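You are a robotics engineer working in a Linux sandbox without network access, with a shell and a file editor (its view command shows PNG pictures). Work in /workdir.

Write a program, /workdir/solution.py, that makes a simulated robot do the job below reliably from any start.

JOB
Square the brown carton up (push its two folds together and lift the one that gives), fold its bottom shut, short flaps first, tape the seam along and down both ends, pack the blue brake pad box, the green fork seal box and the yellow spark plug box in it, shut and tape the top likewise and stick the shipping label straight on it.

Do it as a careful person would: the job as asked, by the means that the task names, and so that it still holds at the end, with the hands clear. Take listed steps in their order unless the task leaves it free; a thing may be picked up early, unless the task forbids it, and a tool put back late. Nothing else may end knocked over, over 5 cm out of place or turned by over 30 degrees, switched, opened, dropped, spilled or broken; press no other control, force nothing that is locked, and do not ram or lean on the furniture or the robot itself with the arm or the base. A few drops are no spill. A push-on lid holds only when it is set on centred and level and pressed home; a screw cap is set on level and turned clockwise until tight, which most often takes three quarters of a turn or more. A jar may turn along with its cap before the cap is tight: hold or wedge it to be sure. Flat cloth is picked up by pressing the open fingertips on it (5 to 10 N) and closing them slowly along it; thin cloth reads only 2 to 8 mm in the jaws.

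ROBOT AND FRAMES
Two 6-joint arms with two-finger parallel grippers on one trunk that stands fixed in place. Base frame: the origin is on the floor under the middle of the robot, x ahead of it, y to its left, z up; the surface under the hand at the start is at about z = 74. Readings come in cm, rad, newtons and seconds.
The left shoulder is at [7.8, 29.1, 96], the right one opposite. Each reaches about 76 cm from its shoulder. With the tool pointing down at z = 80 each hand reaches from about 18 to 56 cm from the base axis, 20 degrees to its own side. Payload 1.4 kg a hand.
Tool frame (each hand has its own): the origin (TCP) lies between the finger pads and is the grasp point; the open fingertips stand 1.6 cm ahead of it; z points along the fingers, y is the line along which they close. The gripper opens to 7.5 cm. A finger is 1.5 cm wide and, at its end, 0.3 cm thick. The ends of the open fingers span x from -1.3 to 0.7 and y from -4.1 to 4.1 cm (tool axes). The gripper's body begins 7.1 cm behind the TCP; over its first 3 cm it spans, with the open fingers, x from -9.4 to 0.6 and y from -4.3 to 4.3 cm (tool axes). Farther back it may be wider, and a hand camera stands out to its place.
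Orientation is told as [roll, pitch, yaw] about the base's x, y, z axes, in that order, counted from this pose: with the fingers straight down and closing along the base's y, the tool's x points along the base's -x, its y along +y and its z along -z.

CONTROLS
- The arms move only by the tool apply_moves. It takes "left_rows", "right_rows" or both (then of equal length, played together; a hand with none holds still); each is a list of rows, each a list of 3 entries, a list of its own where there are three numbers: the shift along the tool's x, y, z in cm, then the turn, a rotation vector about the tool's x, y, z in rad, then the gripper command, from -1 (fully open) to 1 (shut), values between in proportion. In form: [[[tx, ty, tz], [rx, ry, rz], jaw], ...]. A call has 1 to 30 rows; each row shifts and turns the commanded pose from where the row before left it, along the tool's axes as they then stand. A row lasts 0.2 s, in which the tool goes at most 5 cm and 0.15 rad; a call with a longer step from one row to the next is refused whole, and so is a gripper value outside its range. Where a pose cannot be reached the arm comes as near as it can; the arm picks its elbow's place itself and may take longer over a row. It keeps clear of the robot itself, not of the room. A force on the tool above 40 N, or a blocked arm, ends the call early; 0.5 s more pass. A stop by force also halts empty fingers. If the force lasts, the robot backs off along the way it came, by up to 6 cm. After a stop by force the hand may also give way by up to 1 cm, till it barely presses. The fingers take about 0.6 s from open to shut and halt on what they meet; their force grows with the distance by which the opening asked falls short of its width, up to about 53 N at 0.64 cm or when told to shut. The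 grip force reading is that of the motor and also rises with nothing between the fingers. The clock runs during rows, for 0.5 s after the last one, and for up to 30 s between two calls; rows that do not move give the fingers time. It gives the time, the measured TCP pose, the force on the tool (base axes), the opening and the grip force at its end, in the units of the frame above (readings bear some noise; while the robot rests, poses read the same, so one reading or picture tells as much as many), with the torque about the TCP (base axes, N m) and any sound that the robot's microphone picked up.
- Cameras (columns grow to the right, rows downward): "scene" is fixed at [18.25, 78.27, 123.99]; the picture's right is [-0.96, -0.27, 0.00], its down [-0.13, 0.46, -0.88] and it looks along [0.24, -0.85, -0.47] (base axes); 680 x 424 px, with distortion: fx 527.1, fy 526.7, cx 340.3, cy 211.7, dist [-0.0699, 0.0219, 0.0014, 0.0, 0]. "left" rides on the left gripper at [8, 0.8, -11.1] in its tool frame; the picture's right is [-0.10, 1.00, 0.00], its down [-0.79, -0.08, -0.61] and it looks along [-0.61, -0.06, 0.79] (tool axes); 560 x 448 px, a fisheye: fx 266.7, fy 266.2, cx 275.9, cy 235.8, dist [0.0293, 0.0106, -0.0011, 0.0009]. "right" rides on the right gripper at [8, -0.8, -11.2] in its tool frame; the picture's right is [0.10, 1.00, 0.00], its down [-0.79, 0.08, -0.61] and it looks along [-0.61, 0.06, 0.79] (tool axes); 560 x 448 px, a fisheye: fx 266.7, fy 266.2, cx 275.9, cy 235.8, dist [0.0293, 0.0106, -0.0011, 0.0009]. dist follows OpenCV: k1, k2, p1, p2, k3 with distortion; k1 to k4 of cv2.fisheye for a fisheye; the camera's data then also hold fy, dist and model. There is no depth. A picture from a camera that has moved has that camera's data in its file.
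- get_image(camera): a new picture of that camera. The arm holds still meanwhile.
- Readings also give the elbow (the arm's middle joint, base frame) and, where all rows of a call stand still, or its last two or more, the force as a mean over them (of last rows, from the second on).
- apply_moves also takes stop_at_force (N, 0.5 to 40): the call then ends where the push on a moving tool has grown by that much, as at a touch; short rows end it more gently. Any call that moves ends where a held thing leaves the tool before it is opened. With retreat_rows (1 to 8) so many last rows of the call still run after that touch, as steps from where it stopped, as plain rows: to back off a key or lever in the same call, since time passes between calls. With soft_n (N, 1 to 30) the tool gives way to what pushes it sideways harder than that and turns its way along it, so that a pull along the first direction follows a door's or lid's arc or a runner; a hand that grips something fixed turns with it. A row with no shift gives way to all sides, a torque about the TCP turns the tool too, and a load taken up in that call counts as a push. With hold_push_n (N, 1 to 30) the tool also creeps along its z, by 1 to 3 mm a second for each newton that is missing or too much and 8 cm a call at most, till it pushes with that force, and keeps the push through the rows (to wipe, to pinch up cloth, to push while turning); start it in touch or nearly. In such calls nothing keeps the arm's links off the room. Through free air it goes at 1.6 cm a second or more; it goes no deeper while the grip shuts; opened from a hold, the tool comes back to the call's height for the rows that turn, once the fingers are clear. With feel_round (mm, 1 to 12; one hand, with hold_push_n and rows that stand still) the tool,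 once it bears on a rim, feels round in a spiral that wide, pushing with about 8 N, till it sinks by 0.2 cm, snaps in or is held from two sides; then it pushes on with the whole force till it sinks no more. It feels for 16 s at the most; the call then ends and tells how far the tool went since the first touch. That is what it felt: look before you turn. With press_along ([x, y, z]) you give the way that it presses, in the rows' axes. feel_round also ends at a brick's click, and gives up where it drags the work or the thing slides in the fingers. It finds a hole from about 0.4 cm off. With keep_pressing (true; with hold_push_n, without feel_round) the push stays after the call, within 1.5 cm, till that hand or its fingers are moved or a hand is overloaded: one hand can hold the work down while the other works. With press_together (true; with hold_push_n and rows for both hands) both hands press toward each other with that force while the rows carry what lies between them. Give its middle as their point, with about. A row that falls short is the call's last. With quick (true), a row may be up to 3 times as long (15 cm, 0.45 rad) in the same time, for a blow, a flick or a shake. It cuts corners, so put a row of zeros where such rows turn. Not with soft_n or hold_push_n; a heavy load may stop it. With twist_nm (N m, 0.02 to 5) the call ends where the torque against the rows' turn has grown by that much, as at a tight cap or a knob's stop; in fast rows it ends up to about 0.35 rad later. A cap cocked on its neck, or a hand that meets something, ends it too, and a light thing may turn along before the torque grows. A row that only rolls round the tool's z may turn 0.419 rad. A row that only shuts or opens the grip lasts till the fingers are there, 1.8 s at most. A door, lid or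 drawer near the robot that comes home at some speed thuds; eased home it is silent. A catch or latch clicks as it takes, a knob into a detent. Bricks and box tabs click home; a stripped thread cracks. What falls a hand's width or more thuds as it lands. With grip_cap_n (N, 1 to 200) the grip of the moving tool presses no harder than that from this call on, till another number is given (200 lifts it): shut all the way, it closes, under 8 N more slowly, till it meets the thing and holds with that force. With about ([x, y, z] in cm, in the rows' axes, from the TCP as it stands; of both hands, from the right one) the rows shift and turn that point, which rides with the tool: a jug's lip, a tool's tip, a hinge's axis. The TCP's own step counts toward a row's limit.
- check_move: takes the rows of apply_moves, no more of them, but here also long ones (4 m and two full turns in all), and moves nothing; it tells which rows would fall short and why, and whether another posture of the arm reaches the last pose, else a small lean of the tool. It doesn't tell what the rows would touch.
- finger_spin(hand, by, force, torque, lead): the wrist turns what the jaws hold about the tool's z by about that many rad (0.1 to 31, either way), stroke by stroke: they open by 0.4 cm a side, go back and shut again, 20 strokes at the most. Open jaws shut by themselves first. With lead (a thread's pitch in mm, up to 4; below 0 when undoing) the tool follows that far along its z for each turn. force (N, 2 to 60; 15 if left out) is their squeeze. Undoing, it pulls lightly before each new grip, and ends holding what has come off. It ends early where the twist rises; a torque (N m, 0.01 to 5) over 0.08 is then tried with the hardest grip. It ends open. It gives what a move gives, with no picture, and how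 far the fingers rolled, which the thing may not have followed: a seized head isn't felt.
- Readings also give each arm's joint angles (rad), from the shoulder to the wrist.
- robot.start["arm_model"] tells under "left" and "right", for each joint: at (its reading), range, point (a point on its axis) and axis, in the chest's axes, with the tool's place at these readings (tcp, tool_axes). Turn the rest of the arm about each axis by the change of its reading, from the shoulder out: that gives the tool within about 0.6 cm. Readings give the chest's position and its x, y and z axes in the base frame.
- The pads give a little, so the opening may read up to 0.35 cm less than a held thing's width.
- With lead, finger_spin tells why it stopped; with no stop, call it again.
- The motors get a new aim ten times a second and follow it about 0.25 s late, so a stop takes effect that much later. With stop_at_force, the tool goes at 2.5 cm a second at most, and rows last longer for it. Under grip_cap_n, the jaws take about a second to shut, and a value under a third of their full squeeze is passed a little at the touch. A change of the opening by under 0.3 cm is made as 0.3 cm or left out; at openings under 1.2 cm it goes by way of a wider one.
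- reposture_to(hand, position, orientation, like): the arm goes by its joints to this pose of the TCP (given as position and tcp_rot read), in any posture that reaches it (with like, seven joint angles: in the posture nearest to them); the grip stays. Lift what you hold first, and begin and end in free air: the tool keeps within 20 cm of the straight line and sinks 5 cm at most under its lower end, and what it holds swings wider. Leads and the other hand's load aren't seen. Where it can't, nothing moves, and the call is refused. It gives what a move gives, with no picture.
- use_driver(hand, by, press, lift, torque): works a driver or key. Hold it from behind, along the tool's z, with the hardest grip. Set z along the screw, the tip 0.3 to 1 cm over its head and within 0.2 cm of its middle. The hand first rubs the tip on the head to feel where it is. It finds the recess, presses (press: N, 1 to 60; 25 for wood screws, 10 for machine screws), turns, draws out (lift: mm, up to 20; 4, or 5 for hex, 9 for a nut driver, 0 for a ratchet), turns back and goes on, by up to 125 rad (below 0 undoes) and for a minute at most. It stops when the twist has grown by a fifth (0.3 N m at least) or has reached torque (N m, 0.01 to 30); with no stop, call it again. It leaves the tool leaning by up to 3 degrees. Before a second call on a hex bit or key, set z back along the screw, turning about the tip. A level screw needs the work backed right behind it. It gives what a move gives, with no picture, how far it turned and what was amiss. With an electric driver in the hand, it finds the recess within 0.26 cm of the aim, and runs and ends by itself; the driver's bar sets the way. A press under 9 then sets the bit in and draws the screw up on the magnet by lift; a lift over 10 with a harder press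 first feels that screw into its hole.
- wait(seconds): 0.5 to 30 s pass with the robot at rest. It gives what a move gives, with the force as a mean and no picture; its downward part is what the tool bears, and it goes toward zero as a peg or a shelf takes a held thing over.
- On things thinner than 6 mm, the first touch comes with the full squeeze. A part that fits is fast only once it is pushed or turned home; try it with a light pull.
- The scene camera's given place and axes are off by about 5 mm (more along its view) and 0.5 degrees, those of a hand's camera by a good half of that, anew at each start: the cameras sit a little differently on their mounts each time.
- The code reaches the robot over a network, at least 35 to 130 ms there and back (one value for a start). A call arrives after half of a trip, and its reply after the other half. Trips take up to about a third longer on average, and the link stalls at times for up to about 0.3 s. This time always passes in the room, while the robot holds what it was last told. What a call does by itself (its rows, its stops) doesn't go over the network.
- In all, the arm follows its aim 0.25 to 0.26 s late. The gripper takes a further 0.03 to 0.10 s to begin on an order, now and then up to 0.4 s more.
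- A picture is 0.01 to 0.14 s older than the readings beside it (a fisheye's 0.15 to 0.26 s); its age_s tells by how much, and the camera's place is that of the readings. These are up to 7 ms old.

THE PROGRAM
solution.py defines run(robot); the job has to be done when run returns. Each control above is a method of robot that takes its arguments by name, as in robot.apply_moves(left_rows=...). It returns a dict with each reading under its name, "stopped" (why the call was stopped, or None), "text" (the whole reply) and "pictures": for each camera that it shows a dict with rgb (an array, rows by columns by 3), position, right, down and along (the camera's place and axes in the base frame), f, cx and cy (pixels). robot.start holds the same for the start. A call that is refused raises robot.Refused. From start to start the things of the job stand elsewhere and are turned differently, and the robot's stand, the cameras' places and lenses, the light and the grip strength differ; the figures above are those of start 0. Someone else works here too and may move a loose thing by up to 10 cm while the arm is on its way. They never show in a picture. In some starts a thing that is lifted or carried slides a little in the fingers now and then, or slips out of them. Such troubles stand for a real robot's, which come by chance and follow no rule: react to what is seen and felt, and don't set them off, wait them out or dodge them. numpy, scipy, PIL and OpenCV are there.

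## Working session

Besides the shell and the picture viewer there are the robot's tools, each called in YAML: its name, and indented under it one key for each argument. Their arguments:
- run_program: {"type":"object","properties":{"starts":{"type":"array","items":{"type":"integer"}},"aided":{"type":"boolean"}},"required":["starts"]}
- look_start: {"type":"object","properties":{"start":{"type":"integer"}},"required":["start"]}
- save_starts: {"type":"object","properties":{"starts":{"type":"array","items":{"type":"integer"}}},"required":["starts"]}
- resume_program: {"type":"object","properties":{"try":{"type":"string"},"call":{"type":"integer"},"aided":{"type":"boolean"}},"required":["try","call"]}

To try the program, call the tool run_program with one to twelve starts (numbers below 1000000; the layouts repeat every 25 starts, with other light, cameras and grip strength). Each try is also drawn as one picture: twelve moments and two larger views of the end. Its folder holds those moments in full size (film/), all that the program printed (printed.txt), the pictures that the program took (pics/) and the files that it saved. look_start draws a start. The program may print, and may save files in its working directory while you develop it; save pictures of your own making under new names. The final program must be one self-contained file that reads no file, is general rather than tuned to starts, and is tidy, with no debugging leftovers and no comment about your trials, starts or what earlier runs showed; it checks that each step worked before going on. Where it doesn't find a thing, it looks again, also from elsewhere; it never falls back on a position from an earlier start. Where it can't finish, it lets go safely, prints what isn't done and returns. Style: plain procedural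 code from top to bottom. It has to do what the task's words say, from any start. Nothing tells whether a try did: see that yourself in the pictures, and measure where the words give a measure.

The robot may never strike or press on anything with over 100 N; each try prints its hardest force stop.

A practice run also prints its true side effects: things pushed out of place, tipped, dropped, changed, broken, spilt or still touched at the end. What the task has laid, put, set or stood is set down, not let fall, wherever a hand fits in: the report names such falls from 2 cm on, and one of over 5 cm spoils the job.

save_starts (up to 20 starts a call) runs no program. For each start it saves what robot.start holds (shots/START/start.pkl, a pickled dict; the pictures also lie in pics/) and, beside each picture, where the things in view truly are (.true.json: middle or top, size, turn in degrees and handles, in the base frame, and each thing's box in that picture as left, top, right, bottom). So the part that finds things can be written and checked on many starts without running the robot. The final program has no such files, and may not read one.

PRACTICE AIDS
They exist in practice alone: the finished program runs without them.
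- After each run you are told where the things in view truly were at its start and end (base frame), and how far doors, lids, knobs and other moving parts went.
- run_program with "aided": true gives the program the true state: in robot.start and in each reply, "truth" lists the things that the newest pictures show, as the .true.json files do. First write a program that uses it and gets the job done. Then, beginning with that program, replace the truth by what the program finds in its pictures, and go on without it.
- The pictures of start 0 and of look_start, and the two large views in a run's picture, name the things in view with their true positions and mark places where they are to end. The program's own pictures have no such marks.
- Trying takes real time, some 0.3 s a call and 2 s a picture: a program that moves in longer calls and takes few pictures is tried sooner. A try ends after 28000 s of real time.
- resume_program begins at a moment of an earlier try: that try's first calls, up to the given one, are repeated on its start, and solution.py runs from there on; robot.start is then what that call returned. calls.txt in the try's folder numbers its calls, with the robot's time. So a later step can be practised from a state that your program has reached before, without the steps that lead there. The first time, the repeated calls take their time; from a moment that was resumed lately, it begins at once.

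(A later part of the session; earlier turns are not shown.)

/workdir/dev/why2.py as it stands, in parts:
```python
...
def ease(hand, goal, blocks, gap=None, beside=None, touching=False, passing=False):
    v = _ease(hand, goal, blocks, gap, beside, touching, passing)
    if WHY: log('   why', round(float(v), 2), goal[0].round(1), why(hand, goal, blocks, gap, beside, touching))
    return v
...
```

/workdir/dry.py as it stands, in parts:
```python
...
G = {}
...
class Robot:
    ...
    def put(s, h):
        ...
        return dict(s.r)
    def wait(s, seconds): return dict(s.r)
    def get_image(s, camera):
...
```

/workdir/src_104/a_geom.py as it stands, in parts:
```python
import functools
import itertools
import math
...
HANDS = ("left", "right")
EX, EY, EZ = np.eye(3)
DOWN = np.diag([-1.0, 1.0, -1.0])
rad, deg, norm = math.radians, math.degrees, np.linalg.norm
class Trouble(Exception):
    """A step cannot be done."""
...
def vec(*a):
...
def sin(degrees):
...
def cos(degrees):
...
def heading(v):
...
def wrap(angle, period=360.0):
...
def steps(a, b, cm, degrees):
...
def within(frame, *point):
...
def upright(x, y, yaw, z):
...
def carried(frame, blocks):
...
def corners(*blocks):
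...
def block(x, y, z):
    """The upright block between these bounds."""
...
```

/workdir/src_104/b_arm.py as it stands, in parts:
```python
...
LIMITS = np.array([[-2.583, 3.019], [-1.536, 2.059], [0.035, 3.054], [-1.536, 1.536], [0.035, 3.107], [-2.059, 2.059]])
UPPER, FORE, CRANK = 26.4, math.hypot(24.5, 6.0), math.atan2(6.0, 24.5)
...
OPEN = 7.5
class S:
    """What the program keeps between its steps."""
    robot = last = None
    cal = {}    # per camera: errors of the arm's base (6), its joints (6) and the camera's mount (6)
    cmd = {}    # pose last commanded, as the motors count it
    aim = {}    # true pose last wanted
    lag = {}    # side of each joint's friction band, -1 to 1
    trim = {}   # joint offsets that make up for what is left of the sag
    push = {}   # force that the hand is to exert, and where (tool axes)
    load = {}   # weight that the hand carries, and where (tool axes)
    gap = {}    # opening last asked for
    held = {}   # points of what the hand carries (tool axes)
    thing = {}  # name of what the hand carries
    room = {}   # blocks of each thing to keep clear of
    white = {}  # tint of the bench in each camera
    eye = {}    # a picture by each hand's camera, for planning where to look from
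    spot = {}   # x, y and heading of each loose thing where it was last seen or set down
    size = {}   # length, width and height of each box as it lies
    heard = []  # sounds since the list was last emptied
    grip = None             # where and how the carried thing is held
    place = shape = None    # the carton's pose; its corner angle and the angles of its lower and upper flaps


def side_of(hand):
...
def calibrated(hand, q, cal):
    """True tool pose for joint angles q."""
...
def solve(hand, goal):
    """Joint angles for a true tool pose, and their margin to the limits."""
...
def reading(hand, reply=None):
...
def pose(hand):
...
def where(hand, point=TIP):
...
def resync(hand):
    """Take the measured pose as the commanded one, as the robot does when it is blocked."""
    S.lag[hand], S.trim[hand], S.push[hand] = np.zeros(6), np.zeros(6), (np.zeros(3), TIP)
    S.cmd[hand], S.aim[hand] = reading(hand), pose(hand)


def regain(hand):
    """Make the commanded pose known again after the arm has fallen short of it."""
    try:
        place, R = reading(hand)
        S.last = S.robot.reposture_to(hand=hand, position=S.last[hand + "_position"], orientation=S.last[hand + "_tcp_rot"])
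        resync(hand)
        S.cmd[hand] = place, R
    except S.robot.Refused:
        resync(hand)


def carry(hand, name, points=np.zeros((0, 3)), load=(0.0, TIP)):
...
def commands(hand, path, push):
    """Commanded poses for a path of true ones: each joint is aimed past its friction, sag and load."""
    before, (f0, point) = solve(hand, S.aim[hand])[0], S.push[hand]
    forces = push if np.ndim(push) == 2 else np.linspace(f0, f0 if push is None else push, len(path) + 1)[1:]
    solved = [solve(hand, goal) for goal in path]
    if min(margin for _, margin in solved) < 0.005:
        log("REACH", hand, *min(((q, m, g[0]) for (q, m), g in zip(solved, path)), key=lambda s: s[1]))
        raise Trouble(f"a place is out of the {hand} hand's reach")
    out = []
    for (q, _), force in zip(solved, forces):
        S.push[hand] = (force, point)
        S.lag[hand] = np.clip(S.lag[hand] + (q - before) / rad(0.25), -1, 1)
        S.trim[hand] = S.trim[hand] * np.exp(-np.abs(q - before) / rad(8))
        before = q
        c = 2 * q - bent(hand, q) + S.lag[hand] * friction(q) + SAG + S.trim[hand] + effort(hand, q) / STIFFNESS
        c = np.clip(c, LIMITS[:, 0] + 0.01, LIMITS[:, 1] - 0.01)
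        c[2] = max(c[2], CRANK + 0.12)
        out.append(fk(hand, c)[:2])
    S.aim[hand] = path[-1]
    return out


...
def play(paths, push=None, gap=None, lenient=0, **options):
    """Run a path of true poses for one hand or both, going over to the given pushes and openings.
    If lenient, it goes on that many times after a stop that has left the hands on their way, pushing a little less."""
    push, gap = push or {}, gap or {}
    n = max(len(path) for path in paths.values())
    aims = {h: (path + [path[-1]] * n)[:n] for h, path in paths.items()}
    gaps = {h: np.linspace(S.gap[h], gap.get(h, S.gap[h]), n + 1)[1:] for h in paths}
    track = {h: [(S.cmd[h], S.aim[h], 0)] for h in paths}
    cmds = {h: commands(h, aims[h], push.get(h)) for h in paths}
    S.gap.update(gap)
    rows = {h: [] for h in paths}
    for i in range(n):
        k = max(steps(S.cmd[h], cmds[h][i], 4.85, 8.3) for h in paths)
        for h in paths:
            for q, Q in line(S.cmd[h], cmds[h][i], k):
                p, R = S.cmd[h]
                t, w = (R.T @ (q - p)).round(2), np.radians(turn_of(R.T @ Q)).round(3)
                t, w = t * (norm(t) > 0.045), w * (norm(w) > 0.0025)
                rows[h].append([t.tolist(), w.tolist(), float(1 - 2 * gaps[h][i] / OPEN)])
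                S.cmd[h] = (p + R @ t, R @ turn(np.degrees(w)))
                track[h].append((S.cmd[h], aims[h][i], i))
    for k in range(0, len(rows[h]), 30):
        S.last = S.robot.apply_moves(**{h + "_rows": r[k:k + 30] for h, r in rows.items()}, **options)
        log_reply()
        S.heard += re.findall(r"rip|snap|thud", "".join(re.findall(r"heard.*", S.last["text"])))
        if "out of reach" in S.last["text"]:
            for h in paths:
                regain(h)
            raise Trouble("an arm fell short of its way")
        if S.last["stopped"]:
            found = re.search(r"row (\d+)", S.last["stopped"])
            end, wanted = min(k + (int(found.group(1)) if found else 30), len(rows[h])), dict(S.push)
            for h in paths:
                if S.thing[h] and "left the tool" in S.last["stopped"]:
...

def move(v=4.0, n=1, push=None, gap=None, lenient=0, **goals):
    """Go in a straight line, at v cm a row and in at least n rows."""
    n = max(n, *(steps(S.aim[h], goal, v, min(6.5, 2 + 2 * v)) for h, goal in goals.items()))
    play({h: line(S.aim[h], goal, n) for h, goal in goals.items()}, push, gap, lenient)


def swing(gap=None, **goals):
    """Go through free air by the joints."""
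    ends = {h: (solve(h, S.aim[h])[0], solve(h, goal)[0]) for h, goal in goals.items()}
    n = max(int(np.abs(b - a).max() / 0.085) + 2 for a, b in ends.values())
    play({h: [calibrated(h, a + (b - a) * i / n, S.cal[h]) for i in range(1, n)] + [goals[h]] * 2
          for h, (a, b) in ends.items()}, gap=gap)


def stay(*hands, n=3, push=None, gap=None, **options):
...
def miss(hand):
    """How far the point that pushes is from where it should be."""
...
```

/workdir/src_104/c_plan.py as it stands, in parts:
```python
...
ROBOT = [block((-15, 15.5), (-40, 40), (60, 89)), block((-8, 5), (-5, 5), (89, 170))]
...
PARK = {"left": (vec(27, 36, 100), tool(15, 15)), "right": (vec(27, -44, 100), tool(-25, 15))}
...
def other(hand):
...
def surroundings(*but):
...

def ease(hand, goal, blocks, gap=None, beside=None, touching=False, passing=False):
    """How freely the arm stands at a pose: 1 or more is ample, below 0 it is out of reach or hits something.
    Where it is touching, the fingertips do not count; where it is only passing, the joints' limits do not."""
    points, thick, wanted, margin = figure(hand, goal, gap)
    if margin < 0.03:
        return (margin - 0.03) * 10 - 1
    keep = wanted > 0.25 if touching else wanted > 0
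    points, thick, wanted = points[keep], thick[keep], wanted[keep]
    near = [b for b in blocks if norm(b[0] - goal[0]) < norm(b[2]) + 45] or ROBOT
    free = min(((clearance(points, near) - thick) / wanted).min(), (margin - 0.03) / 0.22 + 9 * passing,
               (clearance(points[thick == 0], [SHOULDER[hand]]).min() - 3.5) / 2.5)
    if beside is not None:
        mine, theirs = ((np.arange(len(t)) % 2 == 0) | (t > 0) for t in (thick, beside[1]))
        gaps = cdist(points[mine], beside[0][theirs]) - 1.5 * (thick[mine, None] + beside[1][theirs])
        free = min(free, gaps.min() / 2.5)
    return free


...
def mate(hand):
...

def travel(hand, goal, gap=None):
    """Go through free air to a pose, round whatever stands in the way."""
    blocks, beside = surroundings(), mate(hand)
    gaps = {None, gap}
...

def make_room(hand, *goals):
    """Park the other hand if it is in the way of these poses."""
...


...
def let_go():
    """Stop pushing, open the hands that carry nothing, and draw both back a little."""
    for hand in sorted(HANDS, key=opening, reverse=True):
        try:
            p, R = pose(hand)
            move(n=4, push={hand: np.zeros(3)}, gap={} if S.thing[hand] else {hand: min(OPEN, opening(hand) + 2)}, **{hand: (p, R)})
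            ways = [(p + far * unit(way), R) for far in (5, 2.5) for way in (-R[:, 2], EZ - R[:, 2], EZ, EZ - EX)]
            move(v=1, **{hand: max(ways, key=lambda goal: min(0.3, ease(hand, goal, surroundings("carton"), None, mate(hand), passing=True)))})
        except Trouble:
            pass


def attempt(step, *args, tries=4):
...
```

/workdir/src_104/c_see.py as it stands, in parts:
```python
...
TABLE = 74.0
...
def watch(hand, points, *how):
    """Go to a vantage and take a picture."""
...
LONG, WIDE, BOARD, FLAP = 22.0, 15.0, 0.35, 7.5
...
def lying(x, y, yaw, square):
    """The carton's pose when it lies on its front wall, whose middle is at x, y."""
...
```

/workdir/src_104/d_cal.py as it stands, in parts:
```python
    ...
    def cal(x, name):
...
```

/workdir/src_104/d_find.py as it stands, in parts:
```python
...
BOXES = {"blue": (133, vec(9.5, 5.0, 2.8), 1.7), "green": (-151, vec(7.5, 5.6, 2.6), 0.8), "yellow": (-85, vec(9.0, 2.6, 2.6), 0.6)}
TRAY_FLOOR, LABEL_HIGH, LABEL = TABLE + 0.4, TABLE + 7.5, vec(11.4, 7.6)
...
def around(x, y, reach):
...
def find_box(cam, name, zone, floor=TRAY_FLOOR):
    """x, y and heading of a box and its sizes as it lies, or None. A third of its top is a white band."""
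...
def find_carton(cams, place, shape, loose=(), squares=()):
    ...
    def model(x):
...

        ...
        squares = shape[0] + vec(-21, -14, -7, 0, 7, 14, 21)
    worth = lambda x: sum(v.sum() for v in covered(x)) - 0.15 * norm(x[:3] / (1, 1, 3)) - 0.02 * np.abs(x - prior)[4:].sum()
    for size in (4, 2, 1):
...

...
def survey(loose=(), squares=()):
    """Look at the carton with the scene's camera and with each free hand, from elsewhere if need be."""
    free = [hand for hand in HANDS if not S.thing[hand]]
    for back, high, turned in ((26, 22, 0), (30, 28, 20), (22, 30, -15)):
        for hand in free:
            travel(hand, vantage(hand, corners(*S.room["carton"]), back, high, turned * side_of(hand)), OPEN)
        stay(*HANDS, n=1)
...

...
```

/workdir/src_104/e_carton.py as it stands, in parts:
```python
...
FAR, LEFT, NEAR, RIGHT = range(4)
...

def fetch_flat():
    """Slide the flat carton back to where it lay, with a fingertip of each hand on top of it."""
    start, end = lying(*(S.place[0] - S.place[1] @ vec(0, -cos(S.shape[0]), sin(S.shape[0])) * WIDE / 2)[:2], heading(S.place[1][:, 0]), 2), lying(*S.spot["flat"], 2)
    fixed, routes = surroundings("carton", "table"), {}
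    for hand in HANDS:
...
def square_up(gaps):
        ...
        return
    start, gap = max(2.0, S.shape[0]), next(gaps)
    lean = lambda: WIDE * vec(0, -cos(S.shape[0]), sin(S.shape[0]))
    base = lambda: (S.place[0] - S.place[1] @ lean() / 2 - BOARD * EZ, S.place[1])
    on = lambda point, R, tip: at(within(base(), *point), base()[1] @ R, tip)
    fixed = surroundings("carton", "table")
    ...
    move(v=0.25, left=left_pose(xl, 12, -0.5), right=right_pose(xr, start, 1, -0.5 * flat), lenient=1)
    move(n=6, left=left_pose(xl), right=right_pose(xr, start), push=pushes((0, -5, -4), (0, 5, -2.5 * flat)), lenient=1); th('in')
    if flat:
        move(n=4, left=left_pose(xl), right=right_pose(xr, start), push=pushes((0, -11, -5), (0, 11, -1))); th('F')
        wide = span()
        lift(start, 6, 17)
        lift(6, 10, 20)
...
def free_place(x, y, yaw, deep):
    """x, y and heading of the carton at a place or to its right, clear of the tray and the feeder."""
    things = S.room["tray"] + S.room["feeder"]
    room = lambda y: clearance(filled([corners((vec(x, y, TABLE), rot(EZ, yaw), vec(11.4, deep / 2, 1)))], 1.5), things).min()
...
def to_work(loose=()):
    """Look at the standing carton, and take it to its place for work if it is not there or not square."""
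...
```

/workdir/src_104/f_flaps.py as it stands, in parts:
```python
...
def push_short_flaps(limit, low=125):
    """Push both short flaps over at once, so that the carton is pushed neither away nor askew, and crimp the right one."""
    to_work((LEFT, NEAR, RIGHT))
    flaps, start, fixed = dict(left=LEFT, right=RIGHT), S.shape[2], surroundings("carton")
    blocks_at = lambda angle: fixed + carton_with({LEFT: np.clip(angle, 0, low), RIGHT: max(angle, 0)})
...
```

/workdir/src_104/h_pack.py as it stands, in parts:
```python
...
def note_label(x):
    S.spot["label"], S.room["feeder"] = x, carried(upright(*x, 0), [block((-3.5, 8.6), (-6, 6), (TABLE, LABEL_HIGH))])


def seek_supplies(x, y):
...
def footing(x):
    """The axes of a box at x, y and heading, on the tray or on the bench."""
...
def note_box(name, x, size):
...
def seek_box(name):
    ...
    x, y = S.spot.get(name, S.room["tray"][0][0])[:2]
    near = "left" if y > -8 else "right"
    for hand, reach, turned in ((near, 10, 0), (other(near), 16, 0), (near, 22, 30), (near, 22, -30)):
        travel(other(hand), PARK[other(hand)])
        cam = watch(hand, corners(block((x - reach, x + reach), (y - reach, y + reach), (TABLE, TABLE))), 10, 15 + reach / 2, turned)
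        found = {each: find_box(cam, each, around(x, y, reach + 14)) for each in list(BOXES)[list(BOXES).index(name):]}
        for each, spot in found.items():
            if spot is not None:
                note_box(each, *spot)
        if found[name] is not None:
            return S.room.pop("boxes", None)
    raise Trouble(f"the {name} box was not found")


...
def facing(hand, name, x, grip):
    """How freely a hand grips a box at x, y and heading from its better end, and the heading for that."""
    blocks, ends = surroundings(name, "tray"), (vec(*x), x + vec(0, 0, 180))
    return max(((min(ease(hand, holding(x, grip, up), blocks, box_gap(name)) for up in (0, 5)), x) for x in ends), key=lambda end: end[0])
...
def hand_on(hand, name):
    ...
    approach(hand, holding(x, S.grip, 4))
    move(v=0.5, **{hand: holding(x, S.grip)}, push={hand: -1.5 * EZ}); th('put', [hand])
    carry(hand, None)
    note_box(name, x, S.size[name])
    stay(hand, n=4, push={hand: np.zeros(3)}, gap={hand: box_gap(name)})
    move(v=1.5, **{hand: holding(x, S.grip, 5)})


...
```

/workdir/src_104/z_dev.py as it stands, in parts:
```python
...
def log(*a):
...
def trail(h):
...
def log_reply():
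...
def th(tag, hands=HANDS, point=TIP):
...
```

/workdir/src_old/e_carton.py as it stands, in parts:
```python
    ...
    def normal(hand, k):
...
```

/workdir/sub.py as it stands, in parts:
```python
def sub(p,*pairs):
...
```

View /workdir/v/a.png

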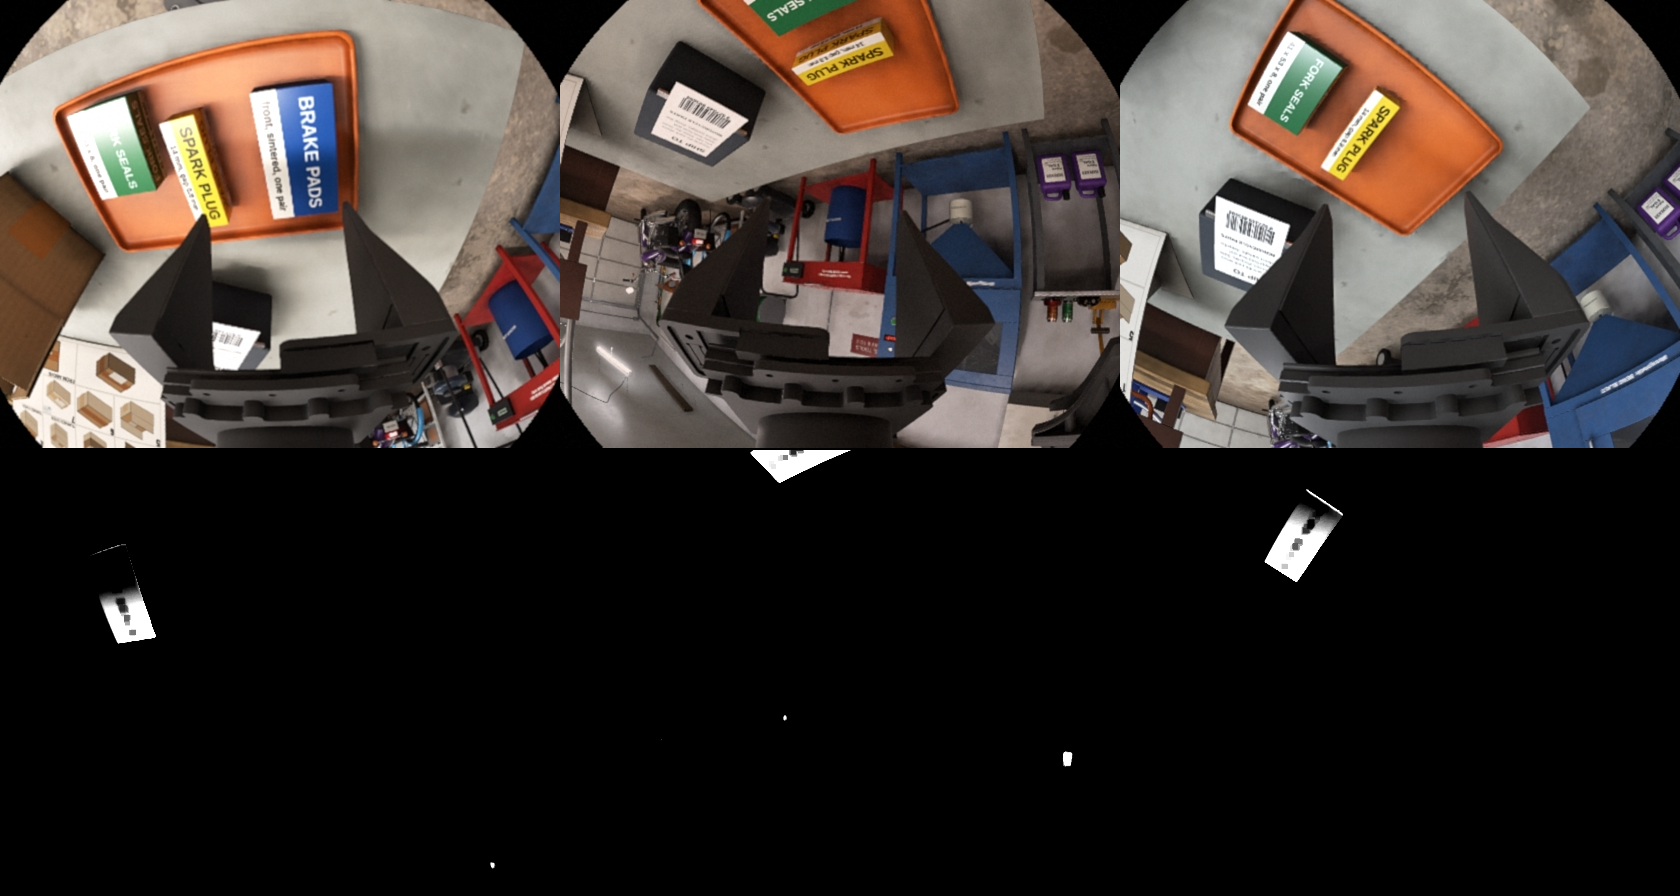

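```bash
cd /workdir && cat src/i_label.py && cat src/d_cal.py | sed -n 60,92p
```

```text
# ---------------------------------------------------------------- the label

PINCH = LABEL[0] / 2 - 1.4      # from the label's middle to the fingertips that hold it
SHEET = [(np.zeros(3), np.eye(3), vec(*LABEL, 0.02) / 2)]


def seek_label():
    x, y = S.spot["label"][:2]
    for how in ((12, 18, 0), (16, 24, 30), (16, 24, -30)):
        found = find_label([watch("left", corners(block((x - 9, x + 9), (y - 9, y + 9), (LABEL_HIGH, LABEL_HIGH))), *how)], around(x, y, 22))
        if found is not None:
            return note_label(found)
    raise Trouble("the label was not found on its feeder")


def pinching(label, by, droop, yaw):
    """The left hand's pose on a label's end: shifted, leaning down along the label, and turned from its length."""
    return at(within(label, *(by - PINCH * EX)), label[1] @ rot(EY, droop) @ tool(yaw, 90, -90), TIP)


def take_label():
    """Pinch the label's overhanging end with the left hand and peel it up off its feeder."""
    travel("right", PARK["right"])
    seek_label()
    label, blocks = upright(*S.spot["label"], LABEL_HIGH), surroundings()
    pose_at = lambda x, back, up=0: pinching(label, vec(-back * cos(x[1]), -back * sin(x[1]), up), *x)
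    peel = ((1, 1), (2.5, 3), (4, 6), (4, 10), (4, 15))
    x = decide("take the label", lambda x: (ease("left", pose_at(x, *a), blocks, 3.0, touching=True) for a in ((0, 0), (3.5, 0), *peel[2:])), (14, 0), (4, 14))
    approach("left", pose_at(x, 3.5), 3.0)
    move(v=0.7, left=pose_at(x, 0))
    settle("left")
    if not shut("left", 200, -0.5, 0.3):
        raise Trouble("the fingers do not close on the label")
    S.grip = x[1]
    carry("left", "label", vec(0, 0, 1.6) + np.array([(a, -b * 0.6, b) for a in (-4, 0, 4) for b in (3, 6, 8.5)]))
    play(dict(left=[goal for a, b in itertools.pairwise(((0, 0), *peel)) for goal in line(pose_at(x, *a), pose_at(x, *b), 5)])); lab('peeled')


def label_place():
    """The label's axes where it is to be: on the top, on the near side of the seam, with x toward the right end."""
    return world((vec(-2.8, 0, TOP), rot(EZ, -90)))


def laying(high, back, askew=(0, 0, 0)):
    """The left hand's pose while it lays the label, which it holds this far ahead, to the left and turned."""
    return pinching(label_place(), vec(-back - askew[0], -askew[1], high), 20, S.grip - askew[2])


def sight_label():
    """See with the right hand's camera how the label hangs from the left hand."""
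    tip, axes = within(label_place(), -PINCH, 0, 9), label_place()[1]

    def sheet(x):
        R = axes @ rot(EZ, x[2]) @ rot(EY, x[3])
        return carried((tip + axes @ (x[0], x[1], x[4]) + R @ (PINCH, 0, 0), R), SHEET)

    prior = vec(0, 0, 0, 30, 0)
    cam = watch("right", corners(*sheet(prior)), 4, 16)
    tip = where("left")
    x, shares = fit(lambda x: (sheet(x), [cam]), prior, prior, (0.6, 0.6, 6, 8, 0.3), [whiteness(cam)], (30, 20, 12, 7, 4, 3), 0.5)
    log("hanging", x, shares)
    if shares[0] < 0.3:
        carry("left", None)
        raise Trouble("the label is not in the fingers")
    return x[:3]


def dab(pose_at, along, force):
    move(v=1, right=pose_at(along, 1.5))
    move(v=0.5, right=pose_at(along), push=dict(right=bearable("right", pose_at(along), -force * EZ)), lenient=2); lab('dab')


def stick_label():
    """Lay the label on the top, hold it down with the right hand while the left lets go, and press it on all along."""
    if not S.thing["left"]:
        to_work()
        take_label()
    approach("left", laying(9, 0))
    askew = sight_label()
    confirm(2.5, 0.8)
    blocks, beside = surroundings(), figure("left", laying(0.5, 0, askew), 1.2)
    pose_for = lambda x, along, high=0.0: fingertips(within(label_place(), along, 0, high), EZ, leaning(x), 3.0)
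    judge = lambda x: (ease("right", pose_for(x, *a), blocks, 3.0, beside, True) for a in ((4.5, 0), (1, 0), (1, 3)))
    x = decide("press the label on", judge, (0, 0, heading(label_place()[1][:, 0])), (10, 10, 15))
    pose_at = functools.partial(pose_for, x)
    make_room("left", laying(0.5, 0, askew))
    move(v=1, left=laying(7, -3, askew))
    settle("left")
    play(dict(left=[laying(high, math.sqrt(9.9**2 - high**2) - 10, askew) for high in np.linspace(7, 0.5, 16)[1:]])); lab('laid')
    carry("left", None)
    approach("right", pose_at(4, 3), 3.0)
    for along, force in ((4, 8), (1, 14), (-1, 8), (-3, 8), (-4.8, 8), (2.5, 8), (4.8, 8)):
        dab(pose_at, along, force)
        if along == 1:
            stay("left", gap=dict(left=1.2))
            move(v=0.3, left=laying(0.7, 5, askew)); lab('off')
            lift_left()
        move(v=0.7, n=3, right=pose_at(along, 1.5), push=dict(right=np.zeros(3)))
    move(v=2, right=pose_at(along, 6))


def check_label():
    middle, axes = label_place()
    cam = watch("right", corners(*carried(label_place(), SHEET)), 8, 18)
    x, share = refine([cam], [whiteness(cam)], SHEET, vec(*middle[:2], heading(axes[:, 0])), middle[2], (25, 15, 8, 5, 3, 3), 0.5)
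    log("stuck", x - vec(*middle[:2], heading(axes[:, 0])), share)
    if share < 0.5 or abs(wrap(x[2] - heading(axes[:, 0]))) > 6:
        raise Trouble("the label is not seen to lie straight on the top")
    x, shares = fit(build, x, prior, spread, fields, (40, 40, 25, 15, 8, 5, 3, 3), step=1.5)
    log("calibration", x[:3], shares)
    return x[:3], {name: cal(x, name) for name in names}, shares


def calibrate():
    """Learn where the hands truly are from views of the flat carton. Gives the carton's place."""
    first = [develop(name, S.last["pictures"][name]) for name in HANDS]
    for cam in first:
        learn_eye(cam)
    flat = spot_flat_carton(first + [develop("scene", S.last["pictures"]["scene"])])
    for attempt in range(3):
        swing(**PARK)
        if flat is None or attempt:
            flat = spot_flat_carton([look(name) for name in S.cal])
        if flat is None:
            continue
        cams = [look("scene")]
        for hand, cam in zip(HANDS, first):
            for goal in survey_poses(hand, cam, flat, 10):
                swing(**{hand: goal})
                stay(hand)
                cams.append(look(hand))
            swing(**{hand: PARK[hand]})
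        flat, cal, shares = fit_cameras(cams, flat)
        if np.sum(shares[1:] < 0.6) <= 1:
            for name in cal:
                q = solve(name, S.aim[name])[0] if name in HANDS else None
                S.cal[name] = cal[name]
                if name in HANDS:
                    S.aim[name] = calibrated(name, q, cal[name])
            return flat
    raise Trouble("the flat carton was not found")
```

```bash
cd /workdir && python3 - <<'EOF'
from sub import sub
sub('src/b_arm.py',
("""    heard = []  # sounds""", """    lost = set(HANDS)       # the hands whose commanded pose is not known for sure
    heard = []  # sounds"""),
('''def regain(hand):
    """Make the commanded pose known again after the arm has fallen short of it."""
    try:
        place, R = reading(hand)
        S.last = S.robot.reposture_to(hand=hand, position=S.last[hand + "_position"], orientation=S.last[hand + "_tcp_rot"])
        resync(hand)
        S.cmd[hand] = place, R
    except S.robot.Refused:
        resync(hand)
''', '''def regain(*hands):
    """Rows count from the commanded pose; where that is in doubt, send the arm to the pose that it is taken to be."""
    for hand in sorted(S.lost.intersection(hands)):
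        p, R = S.cmd[hand]
        with contextlib.suppress(S.robot.Refused):
            S.last = S.robot.reposture_to(hand=hand, position=p.tolist(), orientation=Rotation.from_matrix(R @ DOWN).as_euler("xyz").tolist(),
                                          like=list(S.last[hand + "_joint angles"]))
            S.lost.discard(hand); log_reply()
        log('regain', hand, hand not in S.lost, trail(hand))
'''),
('''    """Take the measured pose as the commanded one, as the robot does when it is blocked."""''',
 '''    """Take the measured pose as the commanded one."""'''),
('''    before, (f0, point) = solve(hand, S.aim[hand])[0], S.push[hand]''', '''    (before, room), (f0, point) = solve(hand, S.aim[hand]), S.push[hand]'''),
('''for _, margin in solved) < 0.005:''', '''for _, margin in solved) < min(0.005, room - 0.02):'''),
('''    track = {h: [(S.cmd[h], S.aim[h], 0)] for h in paths}
''', ''),
('''    rows = {h: [] for h in paths}
''', '''    rows, owners = {h: [] for h in paths}, []
'''),
('''        k = max(steps(S.cmd[h], cmds[h][i], 4.85, 8.3) for h in paths)
''', '''        k = max(steps(S.cmd[h], cmds[h][i], 4.85, 8.3) for h in paths)
        owners += [i] * k
'''),
('''                track[h].append((S.cmd[h], aims[h][i], i))
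    for k in range(0, len(rows[h]), 30):''', '''    for k in range(0, len(owners), 30):'''),
)
s=open('src/b_arm.py').read()
a=s.index('        if "out of reach" in S.last["text"]:'); b=s.index('def move(')
s=s[:a]+'''        stop = S.last["stopped"] or "out of reach" * ("out of reach" in S.last["text"])
        if stop:
            row = re.search(r"row (\\d+)", stop)
            reached, wanted = owners[:k + (int(row.group(1)) if row else 30)][-1], dict(S.push)
            ahead = {h: aims[h][reached:] if h in paths else [S.aim[h]] for h in HANDS}
            for h in HANDS:
                if h in paths and S.thing[h] and "left the tool" in stop:
                    S.spot[S.thing[h]], lenient = vec(*where(h)[:2], 0), 0
                    carry(h, None)
                resync(h)
                S.lost.add(h)
            regain(*HANDS)
            if not (lenient and row) or max(norm(pose(h)[0] - ahead[h][0][0]) for h in HANDS) > 3.5:
                raise Trouble("a move was " + stop)
            S.push.update({h: (0.85 * force, point) for h, (force, point) in wanted.items()})
            return play({h: ahead[h] + ahead[h][-1:] for h in HANDS}, lenient=lenient - 1, **options)


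'''+s[b:]
s=s.replace('''          for h, (a, b) in ends.items()}, gap=gap)
''','''          for h, (a, b) in ends.items()}, gap=gap)
    regain(*goals)
''')
open('src/b_arm.py','w').write(s)
sub('src/a_geom.py', ("import functools\n", "import contextlib\nimport functools\n"))

s=open('src/c_plan.py').read()
a=s.index('def travel('); b=s.index('def make_room(')
s=s[:a]+'''def find_way(free, q0, q1, enough):
    """Joint angles that lead from q0 to q1 with each measure of free(q) enough, or near the ends no less than there; or None."""
    e0, e1 = free(q0) - 0.05, free(q1) - 0.05
    fits = lambda q: np.all(free(q) >= np.minimum(enough, np.minimum(e0 + 3 * np.abs(q - q0).max(), e1 + 3 * np.abs(q - q1).max())))

    def clear(a, b):
        n = int(np.abs(b - a).max() / 0.06) + 2
        return all(fits(a + (b - a) * t) for t in sorted(np.arange(1, n) / n, key=lambda t: (t * 7.3) % 1))

    if clear(q0, q1):
        return [q0, q1]
    rng, trees = np.random.default_rng(0), ([[q0]], [[q1]])
    for k in range(1200):
        mine, theirs = trees[k % 2], trees[1 - k % 2]
        branch = mine[rng.integers(len(mine))]
        q = branch[-1] + rng.normal(size=6) * vec(0.2, 0.3, 0.25, 0.3, 0.3, 0.5) * rng.uniform(0.3, 1.6)
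        if np.all((q > LIMITS[:, 0] + 0.1) & (q < LIMITS[:, 1] - 0.1)) and q[2] > CRANK + 0.3 and free(q).min() > enough and clear(branch[-1], q):
            mine.append(branch + [q])
            near = min(theirs, key=lambda b: norm(b[-1] - q))
            if clear(q, near[-1]):
                way = (mine[-1] + near[::-1])[::1 - 2 * (k % 2)]
                for i in range(len(way) - 2, 0, -1):
                    if clear(way[i - 1], way[i + 1]):
                        del way[i]
                return way
    return None


def travel(hand, goal, gap=None):
    """Go through free air to a pose, round whatever stands in the way: by a wide berth if there is room for one."""
    blocks, beside = surroundings(), mate(hand)
    q0, (q1, margin) = solve(hand, S.aim[hand])[0], solve(hand, goal)
    if margin < 0.01:
        log("REACH", hand, q1, goal[0])
        raise Trouble(f"a place is out of the {hand} hand's reach")
    for berths, enough in (((0.25, 2.5), 1.2), ((0.25, 1.2), 1.2), ((0.25,), 0.5)):
        free = lambda q: vec(*(min(ease(hand, calibrated(hand, q, S.cal[hand]), blocks, g, beside, berth=b) for g in {None, gap}) for b in berths))
        way = find_way(free, q0, q1, enough)
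        if way:
            break
        log('   no way', hand, berths, free(q0), free(q1))
    else:
        raise Trouble(f"the {hand} hand finds no free way")
    path = [calibrated(hand, q, S.cal[hand]) for a, b in zip(way, way[1:])
            for q in np.linspace(a, b, int(np.abs(b - a).max() / 0.075) + 3)[1:]]
    play({hand: path + [goal]}, gap=None if gap is None else {hand: gap})
    regain(hand)


'''+s[b:]
open('src/c_plan.py','w').write(s)
sub('src/c_plan.py',
("touching=False, passing=False):", "touching=False, berth=0.0):"),
("Where it is touching, the fingertips do not count; where it is only passing, the joints' limits do not.",
 "Where it is touching, the fingertips do not count. Where it is only passing, with a berth, the joints' limits do not."),
("points, thick, wanted = points[keep], thick[keep], wanted[keep]", "points, thick, wanted = points[keep], thick[keep], np.maximum(wanted[keep], berth)"),
("+ 9 * passing,", "+ 9 * (berth > 0),"),
('''    """Stop pushing, open the hands that carry nothing, and draw both back a little."""
    for hand in sorted(HANDS, key=opening, reverse=True):
        try:
            p, R = pose(hand)
''','''    """Where a hand is near something: stop pushing, open it if it carries nothing, and draw it back a little."""
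    near = [hand for hand in HANDS if np.any(S.push[hand][0]) or ease(hand, pose(hand), surroundings()[len(ROBOT):], berth=5) < 1]
    for hand in sorted(near, key=opening, reverse=True):
        with contextlib.suppress(Trouble):
            p, R = pose(hand)
'''),
("""mate(hand), passing=True)))})
        except Trouble:
            pass
""", """mate(hand), berth=0.25)))})
"""))
sub('src/h_pack.py',
("""    S.spot["label"], S.room["feeder"] = x, carried(upright(*x, 0), [block((-3.5, 8.6), (-6, 6), (TABLE, LABEL_HIGH))])
""", """    S.spot["label"], S.room["feeder"] = x, carried(upright(*x, 0), [block((-3.5, 8.6), (-6, 6), (TABLE, LABEL_HIGH))])
    S.room["label"] = carried(upright(*x, LABEL_HIGH), [block((-5.8, 0), (-3.9, 3.9), (-0.3, 0.1))])
"""),
("""    near = "left" if y > -8 else "right"
    for hand, reach, turned in ((near, 10, 0), (other(near), 16, 0), (near, 22, 30), (near, 22, -30)):
        travel(other(hand), PARK[other(hand)])
        cam = watch(hand, corners(block((x - reach, x + reach), (y - reach, y + reach), (TABLE, TABLE))), 10, 15 + reach / 2, turned)
        found = {each: find_box(cam, each, around(x, y, reach + 14)) for each in list(BOXES)[list(BOXES).index(name):]}
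        for each, spot in found.items():
            if spot is not None:
                note_box(each, *spot)
        if found[name] is not None:
            return S.room.pop("boxes", None)
    raise Trouble(f"the {name} box was not found")
""", """    near, unseen = "left" if y > -8 else "right", list(BOXES)[list(BOXES).index(name):]
    for hand, reach, turned in ((near, 10, 0), (near, 14, 35), (other(near), 16, 0), (near, 22, -30), (near, 22, 10)):
        travel(other(hand), PARK[other(hand)])
        cam = watch(hand, corners(block((x - reach, x + reach), (y - reach, y + reach), (TABLE, TABLE))), 10, 15 + reach / 2, turned)
        for each, found in [(each, find_box(cam, each, around(x, y, reach + 14))) for each in unseen]:
            if found:
                note_box(each, *found)
                unseen.remove(each)
        if name not in unseen and all(each in S.room for each in unseen):
            return S.room.pop("boxes", None)
    if name in unseen:
        raise Trouble(f"the {name} box was not found")
"""),
("""    blocks, ends = surroundings(name, "tray"),""", """    blocks, ends = surroundings(name, "tray", "boxes"),"""),
("""th('put', [hand])
    carry(hand, None)
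""", """th('put', [hand])
    if miss(hand)[2] > 1.3:
        S.room["hindrance"] = [(*footing(x), S.size[name] / 2)]
        raise Trouble(f"the {name} box has come down on something")
    carry(hand, None)
"""))
sub('src/i_label.py', ("""LABEL_HIGH), surroundings()""", """LABEL_HIGH), surroundings("label")"""),
("""    S.grip = x[1]
""", """    S.grip = x[1]
    del S.room["label"]
"""))
sub('src/d_find.py',
("0.02 * np.abs(x - prior)[4:].sum()", "0.06 * np.abs(x - prior)[4:].sum()"),
("""back, high, turned * side_of(hand)), OPEN)""", """back, high, turned * side_of(hand) + 55 * (hand == "right" and LEFT in loose)), OPEN)"""),
('''    """Look at the carton with the scene's camera and with each free hand, from elsewhere if need be."""''',
'''    """Look at the carton with the scene's camera and with each free hand, from elsewhere if need be.
    A loose left flap shows in outline only from the right."""'''))
sub('src/f_flaps.py', ("    to_work((LEFT, NEAR, RIGHT))\n", "    to_work((LEFT, RIGHT) if any(S.shape[2]) else ())\n"))
sub('src/e_carton.py',
("""    things = S.room["tray"] + S.room["feeder"]""", """    things = S.room["tray"] + S.room["feeder"] + S.room["label"]"""),
("""def fetch_flat():
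    \"\"\"Slide the flat carton back to where it lay, with a fingertip of each hand on top of it.\"\"\"
    start, end = lying(*(S.place[0] - S.place[1] @ vec(0, -cos(S.shape[0]), sin(S.shape[0])) * WIDE / 2)[:2], heading(S.place[1][:, 0]), 2), lying(*S.spot["flat"], 2)
""", """def underside():
    \"\"\"The axes of the lying carton on the bench under its front wall's middle.\"\"\"
    return within(S.place, 0, cos(S.shape[0]) * WIDE / 2, -sin(S.shape[0]) * WIDE / 2 - BOARD), S.place[1]


def fetch_flat():
    \"\"\"Slide the flat carton to its place, with a fingertip of each hand on top of it.\"\"\"
    start, end = lying(*underside()[0][:2], heading(S.place[1][:, 0]), 2), lying(*S.spot["flat"], 2)
"""),
("""    start, gap = max(2.0, S.shape[0]), next(gaps)
    lean = lambda: WIDE * vec(0, -cos(S.shape[0]), sin(S.shape[0]))
    base = lambda: (S.place[0] - S.place[1] @ lean() / 2 - BOARD * EZ, S.place[1])
""", """    if S.shape[0] < 20 and norm(underside()[0][:2] - S.spot["flat"][:2]) + 0.3 * abs(wrap(heading(S.place[1][:, 0]) - S.spot["flat"][2])) > 3.5:
        fetch_flat()
        survey(squares=range(2, 136, 12))
    start, gap = max(2.0, S.shape[0]), next(gaps)
"""),
("""    except Trouble:
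        fetch_flat()
""", """    except Trouble:
        S.spot["flat"] = S.spot["flat"] + np.clip(vec(47, -22, 0) - S.spot["flat"], -4, 4)
        fetch_flat()
"""),
("""th('in')
    if flat:
""", """th('in')
    if miss("left")[2] > 0.6:
        raise Trouble("a finger does not come down beside the carton's fold")
    if flat:
"""))
s=open('src/e_carton.py').read().replace('base()','underside()'); open('src/e_carton.py','w').write(s)
sub('dry.py', ("    def wait(s, seconds)", """    def reposture_to(s, hand, position, orientation, like):
        s.P[hand] = np.array(position), Rotation.from_euler('xyz', orientation).as_matrix() @ G['DOWN']; s.put(hand); return dict(s.r)
    def wait(s, seconds)"""))
sub('dev/why2.py', ("passing=False", "berth=0.0"), ("touching, passing)", "touching, berth)"))
EOF
grep -n "passing" src/*.py | cut -c1-120; ./go.sh - square dev/why.py dev/why2.py; W=200 ./dryall.sh | grep -v "\[\]"; grep -H "decide hold\|no way" /tmp/dry_*.txt | grep -v "18. 33. 15" | cut -c9-120
```

```text
src/c_plan.py:46:    Where it is touching, the fingertips do not count. Where it is only passing, with a berth, the join
6 ok 50 cpu 5 ['decide lift the right fold [34.91 -6.5 ] 0.29']
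_0.txt:decide hold the left fold [14.94 31.79 14.62] 1.0
_0.txt:   no way right (0.25, 2.5) [1.5  0.84] [1.5 1.2]
_1.txt:decide hold the left fold [14.94 31.79 14.62] 1.0
_1.txt:   no way right (0.25, 2.5) [1.5  0.84] [1.5 1.2]
_10.txt:decide hold the left fold [16.24 31.38 14.95] 1.0
_10.txt:   no way right (0.25, 2.5) [1.5  0.84] [1.5 1.2]
_11.txt:decide hold the left fold [19.63 30.43 13.49] 1.0
_11.txt:   no way right (0.25, 2.5) [1.5  0.84] [1.5 1.2]
_12.txt:decide hold the left fold [28.26 26.99 13.7 ] 1.0
_12.txt:   no way right (0.25, 2.5) [1.5  0.84] [1.5 1.2]
_13.txt:decide hold the left fold [15.42 31.57 15.03] 1.0
_13.txt:   no way right (0.25, 2.5) [1.5  0.84] [1.5 1.2]
_15.txt:decide hold the left fold [26.71 27.76 13.42] 1.0
_16.txt:decide hold the left fold [14.94 31.79 14.62] 1.0
_16.txt:   no way right (0.25, 2.5) [1.5  0.84] [1.5 1.2]
_17.txt:decide hold the left fold [20.52 32.99 15.15] 1.0
_17.txt:   no way left (0.25, 2.5) [1.5  1.06] [1.5 1.2]
_18.txt:decide hold the left fold [20.79 29.91 14.45] 1.0
_18.txt:   no way right (0.25, 2.5) [1.5  0.84] [1.5 1.2]
_19.txt:decide hold the left fold [16.47 32.2  14.97] 1.0
_19.txt:   no way right (0.25, 2.5) [1.5  0.84] [1.5 1.2]
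_2.txt:decide hold the left fold [11.41 19.64 14.78] 1.0
_20.txt:decide hold the left fold [36.94 29.76 15.73] 1.0
_20.txt:   no way left (0.25, 2.5) [1.5 1.2] [1.5  0.79]
_20.txt:   no way left (0.25, 2.5) [1.5  0.91] [1.5 1.2]
_20.txt:   no way right (0.25, 2.5) [1.5  0.84] [1.5 1.2]
_22.txt:decide hold the left fold [15.38 32.2  14.9 ] 1.0
_22.txt:   no way right (0.25, 2.5) [1.5  0.84] [1.5 1.2]
_23.txt:decide hold the left fold [14.94 31.79 14.62] 1.0
_23.txt:   no way right (0.25, 2.5) [1.5  0.84] [1.5 1.2]
_24.txt:decide hold the left fold [10.63 22.1  11.91] 1.0
_24.txt:   no way right (0.25, 2.5) [1.5  0.84] [1.5 1.2]
_3.txt:decide hold the left fold [14.94 31.79 14.62] 1.0
_5.txt:decide hold the left fold [13.38 17.78  6.2 ] 1.0
_6.txt:decide hold the left fold [15.24 31.68 14.72] 1.0
_7.txt:decide hold the left fold [23.02 32.96 15.28] 1.0
_8.txt:decide hold the left fold [15.85 31.52 14.6 ] 1.0
_8.txt:   no way right (0.25, 2.5) [1.5  0.84] [1.5 1.2]
_9.txt:decide hold the left fold [15.85 31.52 14.6 ] 1.0
_9.txt:   no way right (0.25, 2.5) [1.5  0.84] [1.5 1.2]
```

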